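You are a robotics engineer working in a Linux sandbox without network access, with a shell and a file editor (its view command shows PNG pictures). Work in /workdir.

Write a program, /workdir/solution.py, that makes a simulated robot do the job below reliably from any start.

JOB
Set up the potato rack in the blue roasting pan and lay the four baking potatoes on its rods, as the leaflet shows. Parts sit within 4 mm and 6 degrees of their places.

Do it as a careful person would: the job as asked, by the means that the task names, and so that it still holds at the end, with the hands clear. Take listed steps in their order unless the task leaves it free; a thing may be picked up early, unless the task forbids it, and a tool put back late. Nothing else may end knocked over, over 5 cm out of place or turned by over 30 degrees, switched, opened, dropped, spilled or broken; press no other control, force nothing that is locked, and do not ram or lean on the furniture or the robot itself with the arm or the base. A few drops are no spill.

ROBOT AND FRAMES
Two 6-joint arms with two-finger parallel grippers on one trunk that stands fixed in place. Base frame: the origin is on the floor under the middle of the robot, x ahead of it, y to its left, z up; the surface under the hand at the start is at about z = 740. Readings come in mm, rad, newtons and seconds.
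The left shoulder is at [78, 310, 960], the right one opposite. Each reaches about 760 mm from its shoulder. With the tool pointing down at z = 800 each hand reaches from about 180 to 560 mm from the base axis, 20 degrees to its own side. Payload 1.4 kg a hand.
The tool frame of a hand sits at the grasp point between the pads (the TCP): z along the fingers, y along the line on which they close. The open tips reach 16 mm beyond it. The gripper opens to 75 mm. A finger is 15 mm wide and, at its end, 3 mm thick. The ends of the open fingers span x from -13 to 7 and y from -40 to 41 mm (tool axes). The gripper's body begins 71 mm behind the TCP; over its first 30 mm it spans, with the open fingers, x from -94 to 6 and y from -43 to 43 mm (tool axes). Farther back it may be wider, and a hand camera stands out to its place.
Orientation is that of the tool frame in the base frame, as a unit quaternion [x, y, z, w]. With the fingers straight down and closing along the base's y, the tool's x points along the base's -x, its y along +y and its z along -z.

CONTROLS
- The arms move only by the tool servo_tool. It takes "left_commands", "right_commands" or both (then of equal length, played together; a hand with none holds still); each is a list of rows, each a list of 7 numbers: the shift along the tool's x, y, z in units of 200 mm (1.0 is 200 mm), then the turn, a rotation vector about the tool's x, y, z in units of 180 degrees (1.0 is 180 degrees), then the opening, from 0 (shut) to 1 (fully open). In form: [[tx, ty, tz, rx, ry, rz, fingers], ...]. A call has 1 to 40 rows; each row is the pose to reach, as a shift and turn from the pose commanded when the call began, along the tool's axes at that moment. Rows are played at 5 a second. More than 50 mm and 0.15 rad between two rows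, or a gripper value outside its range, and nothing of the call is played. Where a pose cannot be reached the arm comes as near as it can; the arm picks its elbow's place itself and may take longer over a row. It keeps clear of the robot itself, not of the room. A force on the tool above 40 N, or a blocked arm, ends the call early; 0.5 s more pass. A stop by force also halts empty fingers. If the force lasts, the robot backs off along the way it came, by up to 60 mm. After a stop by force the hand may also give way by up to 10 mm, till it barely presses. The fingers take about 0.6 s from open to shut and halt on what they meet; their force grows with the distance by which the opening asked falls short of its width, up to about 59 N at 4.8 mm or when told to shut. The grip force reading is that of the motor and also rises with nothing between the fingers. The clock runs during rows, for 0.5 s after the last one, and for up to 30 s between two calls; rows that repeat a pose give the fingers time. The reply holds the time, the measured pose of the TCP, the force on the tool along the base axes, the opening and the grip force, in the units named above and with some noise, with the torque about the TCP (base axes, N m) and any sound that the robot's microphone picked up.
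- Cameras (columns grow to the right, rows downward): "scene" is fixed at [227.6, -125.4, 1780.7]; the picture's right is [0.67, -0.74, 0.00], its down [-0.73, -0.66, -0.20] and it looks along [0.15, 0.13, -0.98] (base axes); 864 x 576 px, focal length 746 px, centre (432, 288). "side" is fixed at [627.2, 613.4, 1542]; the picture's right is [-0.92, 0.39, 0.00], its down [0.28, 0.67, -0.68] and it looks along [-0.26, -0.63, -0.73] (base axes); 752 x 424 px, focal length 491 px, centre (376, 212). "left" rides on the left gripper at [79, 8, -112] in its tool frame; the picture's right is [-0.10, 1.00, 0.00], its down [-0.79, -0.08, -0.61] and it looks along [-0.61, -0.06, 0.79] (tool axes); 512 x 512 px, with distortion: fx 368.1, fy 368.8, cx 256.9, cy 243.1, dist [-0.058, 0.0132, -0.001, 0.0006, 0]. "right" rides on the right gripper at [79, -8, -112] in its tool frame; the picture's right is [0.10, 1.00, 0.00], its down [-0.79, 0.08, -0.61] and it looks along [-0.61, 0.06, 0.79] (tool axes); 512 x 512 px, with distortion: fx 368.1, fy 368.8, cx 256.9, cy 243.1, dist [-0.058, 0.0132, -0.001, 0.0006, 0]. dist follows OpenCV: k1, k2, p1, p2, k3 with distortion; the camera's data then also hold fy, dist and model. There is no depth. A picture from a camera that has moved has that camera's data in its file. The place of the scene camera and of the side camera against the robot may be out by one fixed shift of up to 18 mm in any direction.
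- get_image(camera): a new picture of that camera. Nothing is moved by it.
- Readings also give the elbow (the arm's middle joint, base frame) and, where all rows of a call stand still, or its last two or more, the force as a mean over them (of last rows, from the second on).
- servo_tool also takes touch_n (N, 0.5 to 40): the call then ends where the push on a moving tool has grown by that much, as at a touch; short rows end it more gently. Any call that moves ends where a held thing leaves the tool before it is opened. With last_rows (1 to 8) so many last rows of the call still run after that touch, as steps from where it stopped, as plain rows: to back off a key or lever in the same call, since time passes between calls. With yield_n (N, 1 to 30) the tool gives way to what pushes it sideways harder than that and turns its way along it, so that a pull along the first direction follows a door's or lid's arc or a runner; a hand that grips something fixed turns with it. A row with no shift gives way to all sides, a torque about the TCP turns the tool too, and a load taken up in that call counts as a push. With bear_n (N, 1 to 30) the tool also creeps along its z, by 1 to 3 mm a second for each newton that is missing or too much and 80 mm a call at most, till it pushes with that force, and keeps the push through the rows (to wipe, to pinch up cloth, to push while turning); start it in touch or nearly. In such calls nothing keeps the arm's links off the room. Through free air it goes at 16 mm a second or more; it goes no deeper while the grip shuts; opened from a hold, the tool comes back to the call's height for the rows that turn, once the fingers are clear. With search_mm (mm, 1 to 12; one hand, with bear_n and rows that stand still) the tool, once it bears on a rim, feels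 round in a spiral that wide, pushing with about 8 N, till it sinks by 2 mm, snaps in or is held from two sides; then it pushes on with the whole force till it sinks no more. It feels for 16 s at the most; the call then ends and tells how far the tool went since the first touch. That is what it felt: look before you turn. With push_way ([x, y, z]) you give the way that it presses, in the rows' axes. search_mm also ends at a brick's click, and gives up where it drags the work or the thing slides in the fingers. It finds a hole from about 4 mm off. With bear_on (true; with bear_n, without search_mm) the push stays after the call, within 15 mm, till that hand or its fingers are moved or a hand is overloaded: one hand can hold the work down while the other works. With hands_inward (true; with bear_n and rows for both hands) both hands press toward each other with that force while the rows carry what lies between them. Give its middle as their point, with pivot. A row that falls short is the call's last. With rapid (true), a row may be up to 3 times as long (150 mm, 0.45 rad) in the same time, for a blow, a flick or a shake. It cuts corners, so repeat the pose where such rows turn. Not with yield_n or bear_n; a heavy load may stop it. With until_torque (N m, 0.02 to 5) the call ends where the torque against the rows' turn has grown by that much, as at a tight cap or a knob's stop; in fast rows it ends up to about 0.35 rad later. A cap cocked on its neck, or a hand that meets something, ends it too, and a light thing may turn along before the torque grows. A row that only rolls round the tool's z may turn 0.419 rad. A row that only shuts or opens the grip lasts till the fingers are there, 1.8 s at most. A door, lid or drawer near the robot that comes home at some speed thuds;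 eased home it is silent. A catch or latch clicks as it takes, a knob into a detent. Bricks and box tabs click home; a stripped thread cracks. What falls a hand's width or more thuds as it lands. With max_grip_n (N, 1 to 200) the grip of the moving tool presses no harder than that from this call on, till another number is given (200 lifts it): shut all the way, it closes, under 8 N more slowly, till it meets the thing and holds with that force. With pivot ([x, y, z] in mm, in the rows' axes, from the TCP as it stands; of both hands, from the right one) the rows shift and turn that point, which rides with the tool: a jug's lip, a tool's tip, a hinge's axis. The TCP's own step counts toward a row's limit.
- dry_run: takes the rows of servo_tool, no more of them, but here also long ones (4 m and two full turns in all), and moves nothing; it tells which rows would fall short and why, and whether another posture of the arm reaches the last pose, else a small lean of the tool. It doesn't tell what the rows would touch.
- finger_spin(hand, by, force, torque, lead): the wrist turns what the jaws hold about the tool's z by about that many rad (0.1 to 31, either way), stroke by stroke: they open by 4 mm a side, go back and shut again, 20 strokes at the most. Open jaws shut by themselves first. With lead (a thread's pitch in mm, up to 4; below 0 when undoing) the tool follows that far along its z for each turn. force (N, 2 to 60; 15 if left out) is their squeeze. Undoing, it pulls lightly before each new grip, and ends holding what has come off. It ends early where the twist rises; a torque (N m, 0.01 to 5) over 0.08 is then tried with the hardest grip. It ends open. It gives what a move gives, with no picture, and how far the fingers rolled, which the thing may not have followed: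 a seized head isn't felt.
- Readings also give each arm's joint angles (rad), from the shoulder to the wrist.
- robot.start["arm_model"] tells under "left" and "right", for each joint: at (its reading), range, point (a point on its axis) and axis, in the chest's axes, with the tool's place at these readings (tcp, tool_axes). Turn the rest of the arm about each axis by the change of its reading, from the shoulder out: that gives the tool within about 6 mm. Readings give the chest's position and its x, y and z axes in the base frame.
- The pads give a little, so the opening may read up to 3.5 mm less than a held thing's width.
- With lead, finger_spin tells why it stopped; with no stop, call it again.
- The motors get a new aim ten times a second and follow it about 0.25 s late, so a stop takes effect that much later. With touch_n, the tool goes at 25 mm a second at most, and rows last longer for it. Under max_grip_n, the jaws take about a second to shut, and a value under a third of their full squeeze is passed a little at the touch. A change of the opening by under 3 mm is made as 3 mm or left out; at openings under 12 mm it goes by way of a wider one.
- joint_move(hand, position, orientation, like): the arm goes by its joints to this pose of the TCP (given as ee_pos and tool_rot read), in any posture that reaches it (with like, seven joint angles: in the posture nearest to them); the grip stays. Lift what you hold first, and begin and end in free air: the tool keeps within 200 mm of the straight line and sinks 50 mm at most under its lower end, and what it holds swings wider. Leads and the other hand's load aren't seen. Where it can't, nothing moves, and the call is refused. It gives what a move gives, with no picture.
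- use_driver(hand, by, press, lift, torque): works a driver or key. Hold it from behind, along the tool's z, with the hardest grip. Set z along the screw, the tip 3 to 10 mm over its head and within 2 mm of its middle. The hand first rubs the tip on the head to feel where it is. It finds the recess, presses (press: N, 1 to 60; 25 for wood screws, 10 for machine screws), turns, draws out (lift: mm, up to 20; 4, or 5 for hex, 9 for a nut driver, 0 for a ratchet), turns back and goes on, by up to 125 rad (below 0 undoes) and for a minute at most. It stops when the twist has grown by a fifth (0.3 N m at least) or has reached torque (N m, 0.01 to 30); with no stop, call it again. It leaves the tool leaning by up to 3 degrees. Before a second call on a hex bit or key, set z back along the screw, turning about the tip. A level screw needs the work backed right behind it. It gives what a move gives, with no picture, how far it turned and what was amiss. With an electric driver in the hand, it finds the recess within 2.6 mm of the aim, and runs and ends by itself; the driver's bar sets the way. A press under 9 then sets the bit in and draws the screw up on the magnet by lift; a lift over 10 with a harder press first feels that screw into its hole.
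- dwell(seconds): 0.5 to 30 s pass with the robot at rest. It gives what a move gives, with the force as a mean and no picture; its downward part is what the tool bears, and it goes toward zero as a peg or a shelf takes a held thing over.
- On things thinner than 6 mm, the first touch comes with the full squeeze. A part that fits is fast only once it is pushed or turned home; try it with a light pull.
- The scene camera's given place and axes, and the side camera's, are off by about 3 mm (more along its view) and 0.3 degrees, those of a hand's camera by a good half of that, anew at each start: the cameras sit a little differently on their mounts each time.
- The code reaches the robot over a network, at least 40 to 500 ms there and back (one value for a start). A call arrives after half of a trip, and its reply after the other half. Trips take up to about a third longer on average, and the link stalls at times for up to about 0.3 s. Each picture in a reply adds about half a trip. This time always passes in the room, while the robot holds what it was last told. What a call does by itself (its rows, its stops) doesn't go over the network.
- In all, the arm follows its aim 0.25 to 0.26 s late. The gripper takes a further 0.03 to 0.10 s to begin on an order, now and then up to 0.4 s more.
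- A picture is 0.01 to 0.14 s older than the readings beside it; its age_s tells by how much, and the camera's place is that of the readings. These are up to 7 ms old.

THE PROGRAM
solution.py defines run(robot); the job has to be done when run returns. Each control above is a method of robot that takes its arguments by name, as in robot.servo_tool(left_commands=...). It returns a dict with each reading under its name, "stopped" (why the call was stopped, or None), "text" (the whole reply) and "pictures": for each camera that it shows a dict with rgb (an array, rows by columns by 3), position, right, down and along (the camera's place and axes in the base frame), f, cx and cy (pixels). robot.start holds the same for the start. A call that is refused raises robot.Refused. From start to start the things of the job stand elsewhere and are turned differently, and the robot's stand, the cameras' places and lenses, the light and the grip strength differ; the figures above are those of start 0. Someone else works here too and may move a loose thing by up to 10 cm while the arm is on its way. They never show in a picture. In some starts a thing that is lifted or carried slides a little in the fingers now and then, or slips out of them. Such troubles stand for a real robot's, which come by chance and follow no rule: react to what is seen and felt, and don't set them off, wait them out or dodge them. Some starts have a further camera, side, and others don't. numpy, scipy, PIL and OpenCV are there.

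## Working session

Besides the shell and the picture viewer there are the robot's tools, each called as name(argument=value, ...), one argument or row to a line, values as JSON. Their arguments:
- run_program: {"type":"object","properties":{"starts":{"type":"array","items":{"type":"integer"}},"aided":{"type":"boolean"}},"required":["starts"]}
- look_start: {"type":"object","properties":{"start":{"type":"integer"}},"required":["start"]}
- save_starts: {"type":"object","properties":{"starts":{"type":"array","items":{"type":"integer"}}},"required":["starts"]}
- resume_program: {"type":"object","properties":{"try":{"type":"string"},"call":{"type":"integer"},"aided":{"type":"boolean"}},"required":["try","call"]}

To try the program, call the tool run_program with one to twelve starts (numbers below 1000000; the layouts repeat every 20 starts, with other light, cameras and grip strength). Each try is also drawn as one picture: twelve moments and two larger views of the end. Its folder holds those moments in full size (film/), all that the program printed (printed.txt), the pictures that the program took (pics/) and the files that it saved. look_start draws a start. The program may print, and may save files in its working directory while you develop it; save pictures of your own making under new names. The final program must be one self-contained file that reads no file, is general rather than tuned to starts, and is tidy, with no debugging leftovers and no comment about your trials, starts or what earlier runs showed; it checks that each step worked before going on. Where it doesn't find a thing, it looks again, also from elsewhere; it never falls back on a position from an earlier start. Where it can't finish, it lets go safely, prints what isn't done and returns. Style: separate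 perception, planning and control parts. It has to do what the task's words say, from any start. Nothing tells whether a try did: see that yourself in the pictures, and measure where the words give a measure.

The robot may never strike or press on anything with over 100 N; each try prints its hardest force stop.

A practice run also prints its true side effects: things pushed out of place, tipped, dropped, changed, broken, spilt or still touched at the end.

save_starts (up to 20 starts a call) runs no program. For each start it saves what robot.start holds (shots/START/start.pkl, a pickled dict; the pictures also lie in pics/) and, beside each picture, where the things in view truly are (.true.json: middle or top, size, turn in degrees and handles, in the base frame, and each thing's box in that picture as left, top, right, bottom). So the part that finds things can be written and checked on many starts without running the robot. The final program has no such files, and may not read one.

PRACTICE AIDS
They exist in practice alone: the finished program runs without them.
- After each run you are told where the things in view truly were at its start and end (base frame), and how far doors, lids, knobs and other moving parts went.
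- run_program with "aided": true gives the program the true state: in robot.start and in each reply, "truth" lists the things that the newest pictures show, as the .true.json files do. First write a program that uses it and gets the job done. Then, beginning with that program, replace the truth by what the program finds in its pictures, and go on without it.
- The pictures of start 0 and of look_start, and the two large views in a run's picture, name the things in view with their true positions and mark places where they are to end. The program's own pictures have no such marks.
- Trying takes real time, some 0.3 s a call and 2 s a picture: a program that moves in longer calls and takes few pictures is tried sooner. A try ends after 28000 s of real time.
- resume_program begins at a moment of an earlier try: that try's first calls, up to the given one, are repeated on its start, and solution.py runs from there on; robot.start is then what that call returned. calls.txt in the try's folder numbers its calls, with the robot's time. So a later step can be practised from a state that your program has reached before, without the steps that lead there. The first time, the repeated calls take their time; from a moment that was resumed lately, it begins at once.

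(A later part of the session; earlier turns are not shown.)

View /workdir/v/a.png

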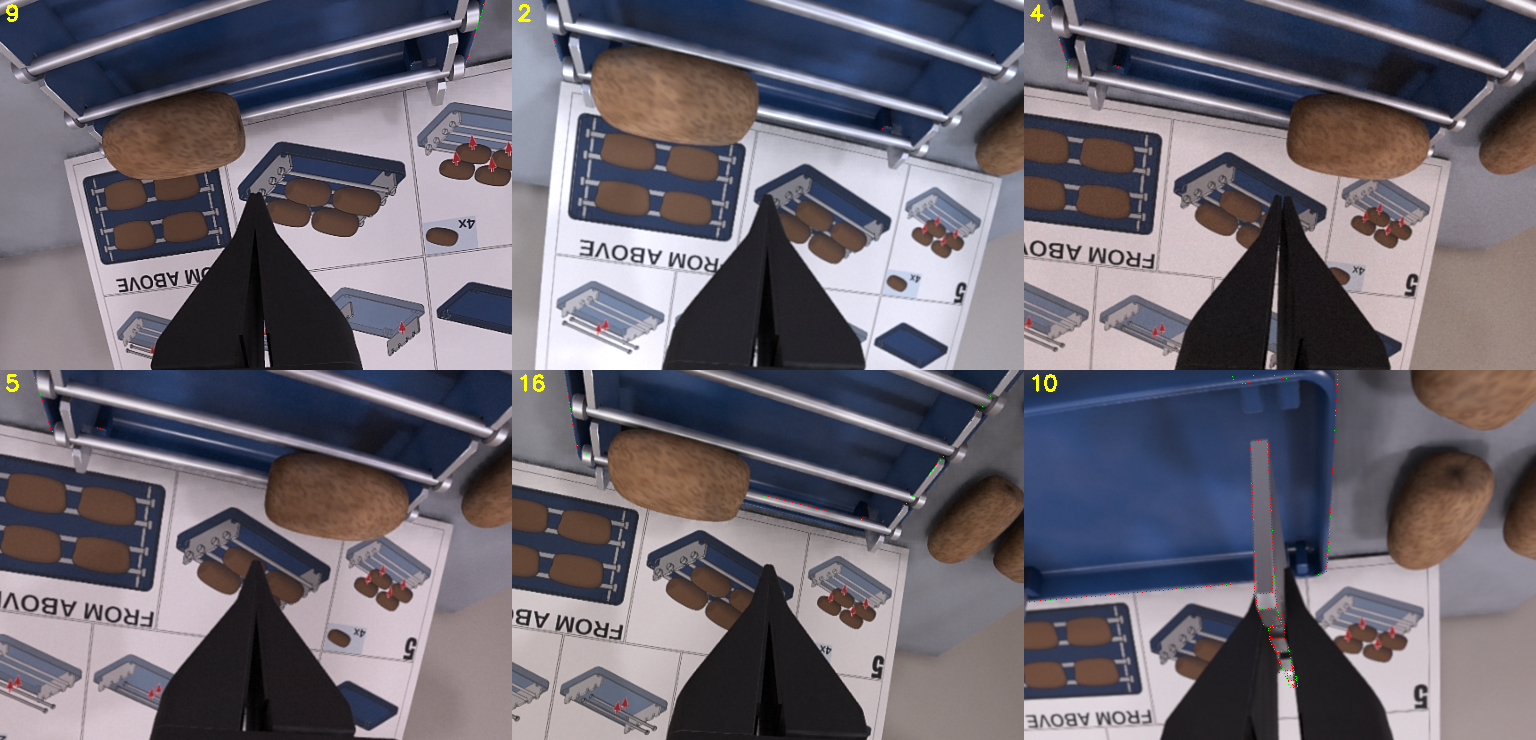

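```bash
cd /workdir; wc -l src/*; cat src/60_job.py
```

```text
  149 src/10_geometry.py
  278 src/20_view.py
  393 src/25_things.py
   98 src/30_calib.py
   86 src/35_scene.py
  202 src/40_plan.py
   77 src/45_world.py
  206 src/50_arm.py
  453 src/60_job.py
 1942 total
# ======================================================================================
# THE JOB
# ======================================================================================

PLATE_GRIP, ROD_GRIP = (-38, 0, 36), (-49, 0, 4.3)
PLATE_LOAD = box_balls((-80, 0, 0), (80, 0, 52), 3), 0.45
ROD_LOAD = box_balls((-122, 0, -6), (122, 0, 6), 6), 0.4
POTATO_LOAD = box_balls((-44, 0, -24), (44, 0, 24), 24), 1.0
NEAR_CORNER, FAR_CORNER = shift(-76, 0, 0), shift(76, 0, 0)
POTATO_PLACES = ((38, -52), (38, 52), (-38, -52), (-38, 52))
RELAY = POTATO_PLACES[-1]


class Job:
    def __init__(self, robot):
        self.robot = robot
        self.calibration = Calibration({hand: Chain(robot.start, hand) for hand in HANDS})
        self.room = Room()
        self.arms = {hand: Arm(robot, hand, self.calibration, self.room) for hand in HANDS}
        self.arms["left"].other, self.arms["right"].other = self.arms["right"], self.arms["left"]
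        self.scene_shift = np.eye(4)
        self.place = None

    def overview(self):
        view = View("scene", self.robot.get_image(camera="scene")["pictures"]["scene"])
        view.pose = self.scene_shift @ view.given
        return view

    def park(self, arm):
        arm.travel(pose(DOWN, (280, 440 * SIDE[arm.hand], 960)))

    def find_things(self):
        self.room.put(("unknown",), shift(0, 0, TABLE_Z), (300, -700, 0), (800, 500, 100))
        for arm in self.arms.values():
            arm.fingers(0)
            self.park(arm)
        self.first = self.overview()
        found = survey(self.first)
        place = self.place = Workplace(self.calibration, self.room, found)
        surveyed = place.pan.pose
        for arm in self.arms.values():
            self.calibrate(arm)
            self.park(arm)
        self.scene_shift = place.pan.pose @ inv(surveyed)
        place.rest.moved_to(self.scene_shift @ place.rest.pose)
        for potato in place.potatoes:
            potato.pose = self.scene_shift @ potato.pose
        place.refresh()

    def look_at(self, arm, target, yaw, pitch, distance, row_angle, gap=25.0):
        """Takes a picture of a point from as near to the given way as the arm can."""
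        arm.plan.other_arm = arm.other.plan.balls(arm.other.angles)
        changes = sorted(itertools.product((0, 12, -12, 25, -25, 45, -45), (0, 8, -8, 16, -16, 26), (0, -25, 30, 60)),
                         key=lambda c: abs(c[0]) / 15 + abs(c[1]) / 8 + abs(c[2]) / 25)
        T = arm.plan.first_free((aim_camera(arm.mount, target, yaw + a, pitch + b, distance + c, row_angle)
                                 for a, b, c in changes), gap)
        if T is None:
            raise Trouble("the %s arm has no place to look from" % arm.hand)
        arm.travel(T)
        return arm.look()

    def calibrate(self, arm):
        """Looks at the pan and the holder from several sides, coming nearer as the arm's errors become known."""
        ways = [(20, 0, 330, 0.1), (55, 5, 310, 0.25), (90, 15, 280, 0.4), (25, 25, 240, 0.1),
                (0, 5, 330, 0.1), (40, 15, 300, 0.1), (70, 5, 330, 0.2), (10, 20, 280, 0.1)]
        seen = 0
        for yaw, pitch, distance, share in ways:
            target = (1 - share) * self.place.pan.pose[:3, 3] + share * self.place.holder.pose[:3, 3] + [0, 0, 20]
            view = self.look_at(arm, target, -SIDE[arm.hand] * yaw, pitch, distance, 12, (70, 50, 40, 35)[seen])
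            if self.place.pan.sight(view) is not None or self.place.pan.find_again(view) is not None:
                self.place.holder.sight(view)
                self.place.refresh()
                seen += 1
            if seen == 4:
                return
        raise Trouble("the %s hand's camera doesn't find the pan" % arm.hand)

    # ---- plates

    def track_plate(self, arm, view, distance=10, turn=10):
        """Finds how the plate sits in the fingers."""
        view, tool = view.with_hand(), self.calibration.tool(view)
        view.pose = self.calibration.camera(view)
        T = PLATE_EDGE_ON[0].search(view, tool @ arm.held, PLATE_GRIP, distance, turn)
        fit = fit_shape(PLATE_EDGE_ON, [view], T, spread(1, 0.7, 1, 0.3, 1, 0.3), (3, 2, 2))
        if not fit.good(100, 0.6):
            raise Trouble("the plate isn't where the fingers took it")
        arm.hold(inv(tool) @ fit.pose)

    def take_plate(self, arm, slot, seat):
        source = shift(slot, 0, 6) @ pose(rot_z(-90 * SIDE[arm.hand]))
        for pitch in (20, 23, 26, 30, 34):
            grip = grasp(pitch, 0, PLATE_GRIP)
            angles = [arm.plan.angles(lifted(T @ grip, 45)) for T in (self.place.pan.pose @ seat, self.place.holder.pose @ source)]
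            if all(q is not None and q[2] > 58 * DEG for q in angles):
                break
        arm.fingers(30)
        arm.travel(lifted(self.place.holder.pose @ source @ grip, 55))
        holder = self.place.holder.sight(arm.look())
        if holder is None:
            raise Trouble("the holder isn't where it was")
        arm.line(holder @ source @ grip)
        arm.settle(inv(grip), holder @ source, spread(2, 1, 2, 1, 1, 0.7))
        arm.fingers(0, 200)
        if arm.opening < 2.5:
            raise Trouble("the fingers missed the plate")
        arm.hold(inv(grip), PLATE_LOAD)
        self.place.holder.touched()
        arm.rise(50)
        self.track_plate(arm, arm.look())

    def see_slot(self, arm):
        view = arm.look()
        self.track_plate(arm, view)
        pan = self.place.see_pan(view.without(apply(arm.tool @ arm.held, PLATE[0].vertices)))
        if pan is None:
            raise Trouble("the pan isn't where it was")
        return pan

    def insert_plate(self, arm, seat):
        """Lowers the plate's near corner into its slot, then the far one."""
        arm.travel(lifted(self.place.pan.pose @ seat @ inv(arm.held), 60))
        pan, tolerance = self.see_slot(arm), spread(1.2, 0.35, 4, 1.2, 0.7, 0.2)
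        for aside, yaw in ((0, 0), (0, 0), (0, 0.45), (0, -0.45), (0.8, 0), (-0.8, 0), (0, 0.9), (0, -0.9)):
            entry = seat @ shift(2, aside, POST_TOP - PAN_FLOOR) @ NEAR_CORNER @ pose(rot_z(yaw) @ rot_y(-4.5))
            arm.line(arm.above(arm.held @ NEAR_CORNER, pan @ entry, 10))
            for _ in range(6):
                pan = self.see_slot(arm)
                if np.abs(arm.miss(arm.held @ NEAR_CORNER, pan @ entry, tolerance, 10)[0]).max() < 1.3:
                    break
                arm.settle(arm.held @ NEAR_CORNER, pan @ entry, tolerance, 10)
            note('aligned',_,tw(inv(pan@seat)@arm.tool@arm.held@shift(0,0,26)),rel_true('notched',arm))
            self.place.pan.touched()
            if self.sink_plate(arm, pan):
                break
            arm.line(lifted(arm.tool, 25), 6, False)
        else:
            raise Trouble("the plate doesn't go into its slots")
        arm.line(pan @ seat @ shift(0, 0, -2) @ inv(arm.held), 4, False)
        note('seated',tw(inv(pan@seat)@arm.tool@arm.held),arm.reply[arm.hand+'_contact_force'])
        arm.let_go(22)
        arm.rise(45)
        side = SIDE[arm.hand]
        self.place.plates.append(side)
        self.place.refresh()
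        view = self.look_at(arm, (pan @ seat)[:3, 3] + [0, 0, 30], -60 * side, 10, 230, 18)
        pan = self.place.see_pan(view)
        plate = None if pan is None else self.place.see_plate(view, pan, side)
        note('left',plate is not None and tw(inv(pan@seat)@plate),rel_true('notched',arm))

    def sink_plate(self, arm, pan):
        """Sinks the plate till both corners are between their posts; False if it comes to rest on them."""
        def height():
            return max((inv(pan) @ arm.tool @ arm.held @ corner)[2, 3] for corner in (NEAR_CORNER, FAR_CORNER))

        for press in (0, 2, 5, 9):
            before = height()
            if before < POST_TOP - 4:
                return True
            came = arm.sink(arm.held @ FAR_CORNER, min(before - POST_TOP + 7, 16), press)
            note('  sunk',round(came,1),round(height(),1),arm.reply[arm.hand+'_contact_force'])
            if press and came < 1.5:
                break
        return height() < POST_TOP - 4

    def set_plates(self):
        for hand, slot in (("right", 24), ("left", -24)):
            arm, seat = self.arms[hand], plate_seat(SIDE[hand])
            self.take_plate(arm, slot, seat)
            self.insert_plate(arm, seat)
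            arm.fingers(0)
            self.park(arm)



    # ---- rods

    def track_rod(self, arm, view):
        tool = self.calibration.tool(view)
        view.pose = self.calibration.camera(view)
        fit = fit_held_rod(view, tool @ arm.held)
        note('rod in hand',view.index,fit.count,round(fit.share,2),tw(inv(tool@arm.held@shift(-49,0,0))@fit.pose@shift(-49,0,0)))
        if arm.opening < 4:
            raise Trouble("the rod has left the fingers")
        if fit.good(25, 0.55):
            arm.hold(inv(tool) @ fit.pose)
        rod = tool @ arm.held
        return view.without(apply(rod, RodHead(-1).vertices)).without(apply(rod, corners((-116, -4, -4), (122, 4, 4))))

    def take_rod(self, arm, y):
        source, grip, rest = shift(0, y, 22), grasp(30, 0, ROD_GRIP), self.place.rest
        arm.fingers(24)
        arm.travel(lifted(rest.pose @ source @ grip, 50))
        seen = rest.sight(arm.look())
        if seen is None:
            raise Trouble("the rest isn't where it was")
        arm.line(seen @ source @ grip)
        arm.settle(inv(grip), seen @ source, spread(2, 1, 1.5, 2, 1, 1))
        arm.fingers(0, 200)
        if arm.opening < 4:
            raise Trouble("the fingers missed the rod")
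        arm.hold(inv(grip), ROD_LOAD)
        rest.touched()
        arm.rise(50)
        self.track_rod(arm, arm.look())

    def stand_off(self, arm, seat, hidden):
        """Looks at the pan from above and behind a seat, and returns the pan's pose."""
        raised = arm.plan.leaning(lifted(self.place.pan.pose @ seat @ shift(-70, 0, 0), 75), arm.held)
        arm.travel(raised @ inv(arm.held))
        view = hidden(arm, arm.look())
        pan = self.place.see_pan(view)
        note('pan seen',view.index,pan is not None and tw(inv(self.place.pan.pose)@pan))
        if pan is None and self.place.see_plate(view, self.place.pan.pose, SIDE[arm.hand]) is None:
            raise Trouble("the pan isn't where it was")
        return self.place.pan.pose if pan is None else pan

    def see_notches(self, arm, x):
        """The pose of a rod that lies in a pair of notches, going by the plate under the camera."""
        view, side = self.track_rod(arm, arm.look()), SIDE[arm.hand]
        pan = self.place.pan.pose
        plate = self.place.see_plate(view, pan, side)
        if plate is None:
            raise Trouble("the plate isn't where it was")
        near, far = (apply(T, (x, 0, ROD_SEAT - PAN_FLOOR)) for T in (plate, pan @ plate_seat(-side)))
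        error = near - apply(pan @ plate_seat(side), (x, 0, ROD_SEAT - PAN_FLOOR))
        note('plate seen',view.index,error)
        way = unit((far + error / 2 - near) * [1, 1, 0])
        return flat_pose(*(near + 110 * way), np.arctan2(way[1], way[0]) / DEG)

    def lay_rod(self, arm, x):
        seat = shift(x, 0, ROD_SEAT) @ pose(rot_z(-90 * SIDE[arm.hand]))
        pan = self.stand_off(arm, seat, self.track_rod)
        rolled = arm.plan.leaning(pan @ seat, arm.held)
        lean, notches = inv(pan @ seat) @ rolled, pan @ seat
        tolerance = spread(1, 1.2, 3, 3, 0.5, 0.4)
        arm.travel(arm.above(arm.held, lifted(rolled, 3.5), 35))
        arm.line(arm.above(arm.held, lifted(rolled, 3.5), 18))
        for _ in range(5):
            notches = self.see_notches(arm, x)
            point = arm.held @ inv(lean)
            arc = arm.chain.jacobian(arm.angles, notches)[:3, 1]
            goal = notches @ shift(-10 * arc[0] / arc[2], 0, 3.5)
            if np.abs(arm.miss(point, goal, tolerance, 18)[0]).max() < 1.3:
                break
            arm.settle(point, goal, tolerance, 18)
        note('aligned',_,round(tw(lean)[3]),tw(inv(notches)@arm.tool@point),rel_true('rack rod',arm))
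        self.set_down(arm, point, notches, 1.0)
        notches = self.see_notches(arm, x)
        ends = apply(inv(notches) @ arm.tool @ arm.held, [(-110, 0, 0), (110, 0, 0)]) - [(-110, 0, 0), (110, 0, 0)]
        note('sunk',ends.ravel(),rel_true('rack rod',arm))
        arm.let_go(18)
        arm.line(arm.tool @ shift(0, 0, -30))
        arm.line(arm.tool @ shift(12, 0, -35), 25)
        arm.look()
        note('left',rel_true('rack rod',arm))
        self.place.rods.append(x)
        self.place.pan.touched(0.7)
        self.place.refresh()

    def set_down(self, arm, point, seat, above):
        """Sinks a frame on the tool till it is that little above its seat, or rests on something."""
        press = 0.0
        while press < 7:
            height = (inv(seat) @ arm.tool @ point)[2, 3]
            if height < above + 1.5:
                break
            came = arm.sink(point, height - above, press)
            note('  sank',round(height,1),round(came,1),press)
            press += 2.0 if came > 1 else 3.0

    def set_rods(self):
        arm, rest = self.arms["right"], self.place.rest
        view = self.look_at(arm, rest.pose[:3, 3], heading(rest.pose), 5, 340, 9)
        if rest.sight(view) is None:
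            raise Trouble("the rest isn't where it was")
        for y, x in zip(REST_PLACES[::-1], (-21, -55, 55, 21)):
            self.take_rod(arm, y)
            self.lay_rod(arm, x)
        arm.fingers(0)
        self.park(arm)

    # ---- potatoes

    def inspect_potato(self, potato):
        arm = self.arms["left" if potato.pose[1, 3] > 0 else "right"]
        potato.pose = lifted(potato.pose, self.calibration.table + POTATO_HEIGHT - potato.pose[2, 3])
        view = self.look_at(arm, potato.pose[:3, 3], 0, 10, 200, 16)
        T=potato.pose
        if not potato.recognise(view):
            raise Trouble("a potato isn't where it was")
        note('inspect',view.index,tw(inv(T)@potato.pose))

    def follow_potato(self, view, potato, T, doubt):
        """Finds a potato near a pose, in the part of a view that no other potato is in front of."""
        for other in self.place.potatoes:
            if other is not potato and norm(other.pose[:3, 3] - view.eye) < norm(T[:3, 3] - view.eye):
                view = view.without(apply(other.pose, POTATO[0].vertices), 12)
        return potato.follow(view, T, doubt)

    def track_potato(self, arm, potato):
        view = arm.look()
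        tool = self.calibration.tool(view)
        if not self.follow_potato(view, potato, tool @ arm.held, spread(3, 3, 3, 6, 3, 3)):
            raise Trouble("the potato isn't where the fingers took it")
        note('potato in hand',view.index,tw(inv(tool@arm.held)@potato.pose))
        arm.hold(inv(tool) @ potato.pose)
        return view.without(apply(potato.pose, POTATO[0].vertices))

    def see_potato(self, arm, potato, doubt):
        view = arm.look()
        T=potato.pose
        if not self.follow_potato(view, potato, potato.pose, doubt):
            raise Trouble("the potato isn't where it was")
        note('potato seen',view.index,tw(inv(T)@potato.pose))
        potato.skin.learn(view, potato.pose)

    def take_potato(self, arm, potato, grip):
        arm.fingers(68)
        arm.travel(potato.pose @ grip @ shift(-15, 0, -55))
        self.see_potato(arm, potato, spread(6, 6, 4, 2, 1, 2))
        arm.line(potato.pose @ grip @ shift(0, 0, -35), 20)
        arm.line(potato.pose @ grip, 8)
        self.see_potato(arm, potato, spread(1, 1, 1, 0.5, 0.5, 0.5))
        self.grip_potato(arm, potato, grip)
        arm.rise(50)
        self.track_potato(arm, potato)

    def grip_potato(self, arm, potato, grip):
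        arm.settle(inv(grip), potato.pose, spread(2, 1.2, 1.5, 1.5, 2, 1.5))
        arm.fingers(0, 18)
        if arm.opening < 35:
            raise Trouble("the fingers missed the potato")
        held = inv(arm.tool) @ potato.pose
        arm.hold(shift(0, -held[1, 3], 0) @ held, POTATO_LOAD)
        potato.place = None
        self.place.refresh(potato)

    def see_rack(self, view, rack, doubt):
        T=rack
        rack = self.place.see_rack(view, rack, doubt)
        if rack is None:
            raise Trouble("the rack isn't where it was")
        note('rack seen',view.index,tw(inv(T)@rack))
        return rack

    def lay_potato(self, arm, potato, place, roll):
        """Brings the potato just above its seat, midway between the rods, and opens the fingers."""
        side, known = SIDE[arm.hand], spread(1.5, 0.4, 1, 0.15, 0.2, 0.2)
        seat = facing(potato_seat(place), (0, -side, 0))
        turn = inv(arm.held) @ pose(DOWN) @ upright(pose(DOWN) @ arm.held, (1, 0, 0))
        aim = seat @ pose(rot_x(roll)) @ inv(turn) @ pose(rot_x(1.5) @ rot_y(1), (-0.3, 0.2, 0))
        aside = self.place.pan.pose @ shift(0, 120 * side - place[1], 55) @ aim @ turn
        arm.travel(arm.plan.leaning(aside, arm.held @ turn, 0.05) @ inv(arm.held @ turn))
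        rack = self.see_rack(self.track_potato(arm, potato), self.place.pan.pose, spread(4, 3, 3, 0.5, 0.5, 0.5))
        arm.travel(arm.above(arm.held, rack @ aim, 35))
        rack = self.see_rack(self.track_potato(arm, potato), rack, known)
        arm.line(arm.above(arm.held, rack @ aim, 8))
        tolerance = spread(1.2, 0.6, 2.5, 1.5, 1.5, 1.2)
        for _ in range(6):
            rack = self.see_rack(self.track_potato(arm, potato), rack, known)
            if np.abs(arm.miss(arm.held, rack @ aim, tolerance, 7)[0]).max() < 1.25:
                break
            arm.settle(arm.held, rack @ aim, tolerance, 7)
        note('aligned',_,round(arm.angles[2]/DEG),arm.miss(arm.held, rack @ aim, tolerance, 7)[0]*tolerance/spread(1,1,1,1,1,1))
        for _ in range(2):
            height = (inv(rack) @ arm.tool @ arm.held)[2, 3] - POTATO_SEAT
            if height > 2.0:
                note('  sank',height,arm.sink(arm.held, height - 0.8))
        T = arm.tool @ arm.held
        note('sunk',tw(inv(rack@aim)@T))
        arm.let_go(arm.opening + 6)
        arm.fingers(66)
        view = arm.look()
        if not self.follow_potato(view, potato, T, spread(3, 3, 3, 10, 3, 3)):
            raise Trouble("the potato hasn't stayed on the rods")
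        rack = self.see_rack(view.without(apply(potato.pose, POTATO[0].vertices)), rack, known)
        lying = inv(rack) @ potato.pose
        note('settled',view.index,tw(turn@inv(seat)@lying),'rack',lying[:3,3]-potato_seat(place)[:3,3],rel_place(place))
        potato.place, potato.tries = place, potato.tries + 1
        self.judge(potato, lying)
        arm.line(arm.tool @ shift(0, 0, -50))
        self.place.pan.touched(0.7)
        self.place.refresh()

    def check_row(self, x):
        """Looks whether the potatoes on one pair of rods lie as they should."""
        pan = self.place.pan.pose
        arm = self.arms["left" if pan[1, 3] > 0 else "right"]
        self.park(arm.other)
        arm.fingers(0)
        view = self.look_at(arm, apply(pan, (x, 0, POTATO_SEAT)), heading(pan) - 10 * SIDE[arm.hand], 5, 230, 19)
        pan = self.place.see_pan(view)
        if pan is None:
            raise Trouble("the pan isn't where it was")
        for place, potato in self.place.laid.items():
            if place[0] == x:
                ok = self.follow_potato(view, potato, pan @ inv(self.place.pan.pose) @ potato.pose, spread(3, 2, 0.7, 6, 3, 3))
                self.judge(potato, inv(pan) @ potato.pose)
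                note('laid',view.index,place,ok,tw(inv(facing(pan@potato_seat(place),potato.pose[:3,0]))@potato.pose)[3:],(inv(self.place.pan.pose)@potato.pose)[:3,3]-potato_seat(place)[:3,3],rel_place(place))

    def judge(self, potato, lying):
        """Notes a potato's pose in the pan's frame, and whether that is near enough to its seat."""
        error = to_twist(inv(potato_seat(potato.place)) @ upright(lying, (0, 1, 0)))
        potato.pose = self.place.pan.pose @ lying
        potato.fits = norm(error[:2]) < 3.2 and norm(error[3:]) < 5.0 * DEG

    def best_move(self, potatoes, places, most_roll, most_strain):
        moves, pan = [], self.place.pan.pose
        for arm, potato, place in itertools.product(self.arms.values(), potatoes, places):
            seat = facing(pan @ potato_seat(place), (0, -SIDE[arm.hand], 0))
            plan = plan_potato(arm.plan, potato.pose, ("potato", potato), seat, most_roll, most_strain)
            if plan is not None:
                in_the_way = len(places) > 1 and place[1] * SIDE[arm.hand] > 0
                awkward = place == RELAY and upright(potato.pose, (1, 0, 0))[2, 1] > 0
                moves.append((plan[0] + 1.5 * in_the_way - 0.6 * awkward, arm, potato, place, *plan[1:]))
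        return min(moves, key=lambda move: move[0])[1:] if moves else None

    def next_potato_move(self):
        """Fills the far row first. What no arm can bring to its place in one go is handed on at the relay place."""
        laid, loose = self.place.laid, [potato for potato in self.place.potatoes if not potato.place]
        empty = [place for place in POTATO_PLACES[:3] if place not in laid]
        row = [place for place in empty if place[0] == empty[0][0]]
        askew = [([potato], [place], 0) for place, potato in laid.items() if not potato.fits and potato.tries < 6]
        if row and RELAY in laid:
            choices = [([laid[RELAY]], row, 0)] + askew
        else:
            choices = askew + [(loose, row, 0)] + [(loose, [RELAY], 15)] * (RELAY not in laid)
        for strain, (potatoes, places, roll) in itertools.product((0.45, 0.65, 0.85), choices):
            move = self.best_move(potatoes, places, roll, strain)
            if move is not None:
                return move
        return None

    def set_potatoes(self):
        for potato in self.place.potatoes:
            self.inspect_potato(potato)
        self.place.refresh()
        while True:
            move = self.next_potato_move()
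            if move is None:
                self.check_row(POTATO_PLACES[0][0])
                move = self.next_potato_move()
            if move is None:
                break
            arm, potato, place, grip, lean, roll = move
            note('MOVE',arm.hand,self.place.potatoes.index(potato),place,'lean',lean,'roll',roll)
            self.park(arm.other)
            self.take_potato(arm, potato, grip)
            self.lay_potato(arm, potato, place, roll)
            self.check_row(place[0])
        for arm in self.arms.values():
            self.park(arm)
```

```bash
cd /workdir; cat src/45_world.py src/50_arm.py
```

```text
def plate_seat(side):
    return shift(0, 110 * side, PAN_FLOOR)


def rod_seat(x):
    return flat_pose(x, 0, ROD_SEAT, 90)


def potato_seat(place):
    return flat_pose(*place, POTATO_SEAT, 90)


class Workplace:
    """What is known of the things on the table. Parts of the rack are kept in the pan's frame."""

    def __init__(self, calibration, room, found):
        self.calibration, self.room = calibration, room
        self.pan = Landmark(PAN_OUTLINE, PAN, calibration, facing(found["pan"], (1, 0, 0)))
        self.holder = Landmark(HOLDER[0], HOLDER, calibration, facing(found["holder"], (1, 0, 0)))
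        self.rest = Landmark(REST[0], REST, calibration, facing(found["rest"], (1, 0, 0)))
        self.potatoes = [Potato(T) for T in found["potatoes"]]
        self.plates, self.rods = [], []
        room.put(("leaflet",), shift(self.pan.pose[0, 3] + 100, self.pan.pose[1, 3], TABLE_Z) @ pose(rot_y(30)),
                 (0, -240, 0), (100, 240, 320))
        room.put(("others",), shift(0, self.rest.pose[1, 3] - 130, TABLE_Z), (330, -400, 0), (800, 0, 120))
        self.refresh()

    def rack(self):
        """The parts that are in the pan, as boxes by name."""
        boxes = {("plate", side): ((-81, 110 * side - 4, 0), (81, 110 * side + 4, 56)) for side in self.plates}
        boxes.update({("rod", x): ((x - 4, -122, ROD_SEAT - 4), (x + 4, 122, ROD_SEAT + 4)) for x in self.rods})
        return boxes

    @property
    def laid(self):
        return {potato.place: potato for potato in self.potatoes if potato.place}

    def refresh(self, held=None):
        """Tells the room where things are now."""
        room, pan = self.room, self.pan.pose
        room.table = self.calibration.table
        room.boxes = {name: box for name, box in room.boxes.items() if name[0] in ("leaflet", "others")}
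        room.put(("pan",), pan, (-85, -135, 0), (85, 135, 28))
        room.put(("holder",), self.holder.pose, (-38, -88, 0), (38, 88, 58 if len(self.plates) < 2 else 18))
        room.put(("rest",), self.rest.pose, (-122, -66, 0), (122, 66, 30))
        for name, (low, high) in self.rack().items():
            room.put(name, pan, low, high, 4 if name[0] == "rod" else 0)
        for potato in self.potatoes:
            if potato is not held:
                room.put(("potato", potato), potato.pose, (-44, -27, -21), (44, 27, 21), 17)

    def beside_potatoes(self, view):
        for potato in self.laid.values():
            view = view.without(apply(potato.pose, POTATO[0].vertices), 8)
        return view

    def plate_top(self, side):
        return PlateTop().covered(((x - 7, -125 - 110 * side, 37), (x + 7, 125 - 110 * side, 51)) for x in self.rods)

    def see_pan(self, view):
        return self.pan.sight(self.beside_potatoes(view), self.rack().values())

    def see_plate(self, view, pan, side):
        """The pose of a plate that stands in the pan, or None if it isn't seen there."""
        seat, shapes, doubt = pan @ plate_seat(side), [self.plate_top(side)], spread(2.5, 2, 1.2, 1.5, 0.3, 0.5)
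        fit = max((fit_shape(shapes, [view], seat, doubt, (12, 8, 5, 3, 2), seat @ shift(x, 0, 0))
                   for x in (0, -3, 3, -6, 6)), key=lambda fit: fit.count)
        return fit.pose if fit.good(50, 0.65) else None

    def see_rack(self, view, T, doubt):
        """The pose of the finished rack, going by its rods and plates; None if it isn't seen near T."""
        shapes = ([Placed(RodShaft(), rod_seat(x)) for x in self.rods]
                  + [Placed(self.plate_top(side), plate_seat(side)) for side in self.plates])
        fit = fit_shape(shapes, [self.beside_potatoes(view)], T, doubt, (22, 14, 8, 5, 3, 2))
        return fit.pose if fit.good(25, 0.5) else None


# ======================================================================================
# CONTROL
# ======================================================================================

class Trouble(Exception):
    """A step didn't go as planned."""


class Dropped(Trouble):
    """What the hand held has left it."""


class Arm:
    """Drives one arm by its joints, allowing for their friction and play."""

    LAG = np.array([0.22, 0.95, 0.45, 0.42, 0.35, 0.35]) * DEG
    GIVE = np.array([0, 0.65, 2.1, 4.4, 4.4, 0]) * DEG / 1000
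    SCATTER = np.array([0.08, 0.2, 0.25, 0.22, 0.14, 0.14]) * DEG

    def __init__(self, robot, hand, calibration, room):
        self.robot, self.hand, self.calibration = robot, hand, calibration
        self.chain, self.plan = calibration.chains[hand], Planner(hand, calibration, room)
        self.other = self.held = None
        self.balls, self.weight = np.zeros((0, 4)), 0.0
        self.slack, self.droop, self.push = np.zeros(6), np.zeros(6), np.zeros(6)
        self.reply = robot.start
        self.readings = self._read(robot.start)
        self.aim = self.readings.copy()
        self.grip = 1.0
        self.mounts = [inv(self.chain.forward(self.readings)) @ View(hand, robot.start["pictures"][hand]).given]

    # ---- what the arm knows of itself

    @property
    def angles(self):
        return self.calibration.angles(self.hand, self.readings, self.slack)

    @property
    def tool(self):
        return self.chain.forward(self.angles)

    @property
    def opening(self):
        return self.reply[self.hand + "_gripper_width"]

    @property
    def mount(self):
        first = self.mounts[0]
        return first @ from_twist(np.median([to_twist(inv(first) @ m) for m in self.mounts], axis=0))

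    def _read(self, reply):
        """The joint readings, made finer by the reading of the tool's place."""
        q = np.array(reply[self.hand + "_joint angles"])[Chain.JOINTS]
        place = self.chain.forward(q)[:3, 3]
        J = self.chain.jacobian(q, shift(*place))[:3]
        miss = np.array(reply[self.hand + "_ee_pos"]) - place
        return q + J.T @ np.linalg.solve(J @ J.T + 250 ** 2 * np.eye(3), miss)

    def _moved_to(self, readings):
        play = np.maximum(self.calibration.play(self.hand), 0.03 * DEG)
        self.slack = np.clip(self.slack + (readings - self.readings) / play, -1, 1)
        self.readings = readings

    def look(self):
        view = View(self.hand, self.robot.get_image(camera=self.hand)["pictures"][self.hand])
        if len(self.mounts) < 25:
            self.mounts.append(inv(self.chain.forward(self.readings)) @ view.given)
        readings = self.chain.inverse(view.given @ inv(self.mount), self.readings)
        if readings is not None:
            self._moved_to(readings)
        view.ride(self.readings, self.slack, self.mount, self.opening)
        view.pose = self.calibration.camera(view)
        return view

    def hold(self, held, load=None):
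        """Notes the pose of a part in the tool's frame, and its balls and weight when it is first taken."""
        self.held = held
        self.balls, self.weight = load or (self.balls, self.weight)
        self.plan.load = moved_balls(held, self.balls)

    def let_go(self, opening):
        self.held, self.weight, self.plan.load = None, 0.0, np.zeros((0, 4))
        self.fingers(opening)

    def sag(self):
        """By how much the aims have to lead the joints for the weight of the arm and its load."""
        return self.droop + self.weight * self.GIVE * self.chain.jacobian(self.readings, shift(*self.tool[:3, 3]))[2]

    # ---- moves

    def _play(self, aims, **options):
        """Sends joint aims as rows, in as many calls as that takes."""
        for k in range(0, len(aims), 40):
            origin, part = inv(self.chain.forward(self.aim)), aims[k:k + 40]
            twists = [to_twist(origin @ self.chain.forward(aim)) for aim in part]
            rows = [[*(t[:3] / 200).tolist(), *(t[3:] / np.pi).tolist(), float(self.grip)] for t in twists]
            self.reply = self.robot.servo_tool(**{self.hand + "_commands": rows}, **options)
            self.aim = part[-1]
            if self.reply["stopped"] or "as far as the arm can" in self.reply["text"]:
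                self._moved_to(self._read(self.reply))
                self.aim = self.readings.copy()
                raise Trouble("the move ended early: %s" % (self.reply["stopped"] or self.reply["text"]))

    def follow(self, path, learn=True):
        """Goes through a list of true joint angles, each aim leading its joint by the joint's lag."""
        offsets, play = self.calibration.offsets(self.hand), self.calibration.play(self.hand)
        at, way, turned_at, aims, sag = self.angles, np.zeros(6), self.readings, [], self.sag()
        for q in path:
            moves = np.abs(q - at) > 0.04 * DEG
            turned_at = np.where(moves & (np.sign(q - at) * way < 0), at - offsets + play * way, turned_at)
            way, at = np.where(moves, np.sign(q - at), way), np.where(moves, q, at)
            wanted = np.where(way != 0, at - offsets + play * way, self.readings)
            aims.append(wanted + sag + self.LAG * way + self.push * (self.push * way > 0))
        self._play(self._within_limits(aims) + [aims[-1]])
        self._moved_to(turned_at)
        self._moved_to(self._read(self.reply))
        if learn:
            went = (self.readings - turned_at) * way > 0.08 * DEG
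            gain = np.interp(self.readings[2], [45 * DEG, 65 * DEG], [0.1, 0.35])
            self.droop += gain * went * (self.aim - self.readings - sag - self.LAG * way)
            self.push = (~went) * way * (np.abs(self.push) * (self.push * way > 0) + 0.12 * DEG)

    def _within_limits(self, aims):
        """The same aims, with more in between wherever two lie too far apart for one row."""
        rows = [self.aim]
        for aim in aims:
            way = to_twist(inv(self.chain.forward(rows[-1])) @ self.chain.forward(aim))
            count = int(max(norm(way[:3]) / 45, norm(way[3:]) / 0.135)) + 1
            rows += [rows[-1] + (aim - rows[-1]) * k / count for k in range(1, count + 1)]
        return rows[1:]

    def travel(self, T, step=36.0):
        """Goes to a pose by a way that is clear of everything."""
        self.plan.other_arm = self.other.plan.balls(self.other.angles)
        waypoints = self.plan.route(self.angles, T)
        if waypoints is None:
            raise Trouble("no free way for the %s arm" % self.hand)
        path = [q for a, b in zip([self.angles] + waypoints, waypoints) for q in self.plan.between(a, b, step)]
        before = path[-2] if len(path) > 1 else self.angles
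        self.follow(path[:-1] + [before + (path[-1] - before) * t for t in (0.6, 0.9, 1.0)])

    def line(self, T, step=12.0, learn=True):
        path = self.plan.straight(self.angles, T, step)
        if path is None:
            raise Trouble("the %s arm can't reach there" % self.hand)
        self.follow(path, learn)

    def rise(self, height):
        """Goes straight up or, where the arm is stretched too far for that, up by the shoulder's turn."""
        path = self.plan.straight(self.angles, lifted(self.tool, height), 12)
        self.follow(path or self.plan.between(self.angles, self.plan.raised(self.angles, self.tool, height), 12))

    def above(self, point, goal, height):
        """The tool's pose from which the shoulder's turn will sink a frame on the tool onto its goal."""
        q = self.plan.angles(goal @ inv(point), 0.02, self.angles)
        if q is None:
            raise Trouble("the %s arm can't reach there" % self.hand)
        return self.chain.forward(self.plan.raised(q, goal, height))

    def miss(self, point, goal, tolerance, hover=None):
        """How far a frame on the tool is from its goal, in tolerances, and how each joint changes that.

        A frame that is to hover above the goal is judged where the shoulder's turn will sink it to.
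        """
        frame = self.tool @ point
        error, J = to_twist(inv(frame) @ goal), self.chain.jacobian(self.angles, frame)
        if hover is not None:
            up = goal[:3, 2] @ frame[:3, :3]
            height, climb = -up @ error[:3], up @ J[:3]
            error, J = error + J[:, 1] * height / climb[1], J - np.outer(J[:, 1], climb) / climb[1]
            error[2], J[2] = hover - height, climb
        return error / tolerance, J / tolerance[:, None]

    def settle(self, point, goal, tolerance, hover=None, tries=6):
        """Nudges the joints that do most good until a frame on the tool is near enough its goal."""
        for _ in range(tries):
            error, J = self.miss(point, goal, tolerance, hover)
            if np.abs(error).max() < 1:
                return True
            best = (np.inf, None)
            for used in itertools.product((0, 1), repeat=6):
                A = J * used
                change = np.linalg.solve(A.T @ A + np.eye(6) / (3 * DEG) ** 2, A.T @ error)
                cost = norm(error - A @ change) ** 2 + norm(A * self.SCATTER) ** 2 + norm(change / (3 * DEG)) ** 2
                if any(used) and cost < best[0]:
                    best = (cost, change)
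            self.follow([self.angles + best[1]])
        return np.abs(self.miss(point, goal, tolerance, hover)[0]).max() < 1

    def sink(self, point, depth, press=0.0):
        """Lowers a frame on the tool by the shoulder alone, so that no other joint can jump.

        The shoulder's aim goes on by `press` mm. Returns how far the frame has come down.
        """
        frame, count = self.tool @ point, 3 + int((depth + press) / 4)
        depths = np.linspace(1 / count, 1, count) * (depth + press)
        self.follow([self.plan.raised(self.angles, frame, -depth) for depth in depths], learn=False)
        return frame[2, 3] - (self.tool @ point)[2, 3]

    def fingers(self, opening, force=None):
        """Opens or shuts the fingers where the hand is."""
        self.grip, self.plan.opening = opening / 75, opening
        self._play([self.readings + self.sag()] * (7 if force and force < 100 else 2), **({"max_grip_n": force} if force else {}))
        self._moved_to(self._read(self.reply))
```

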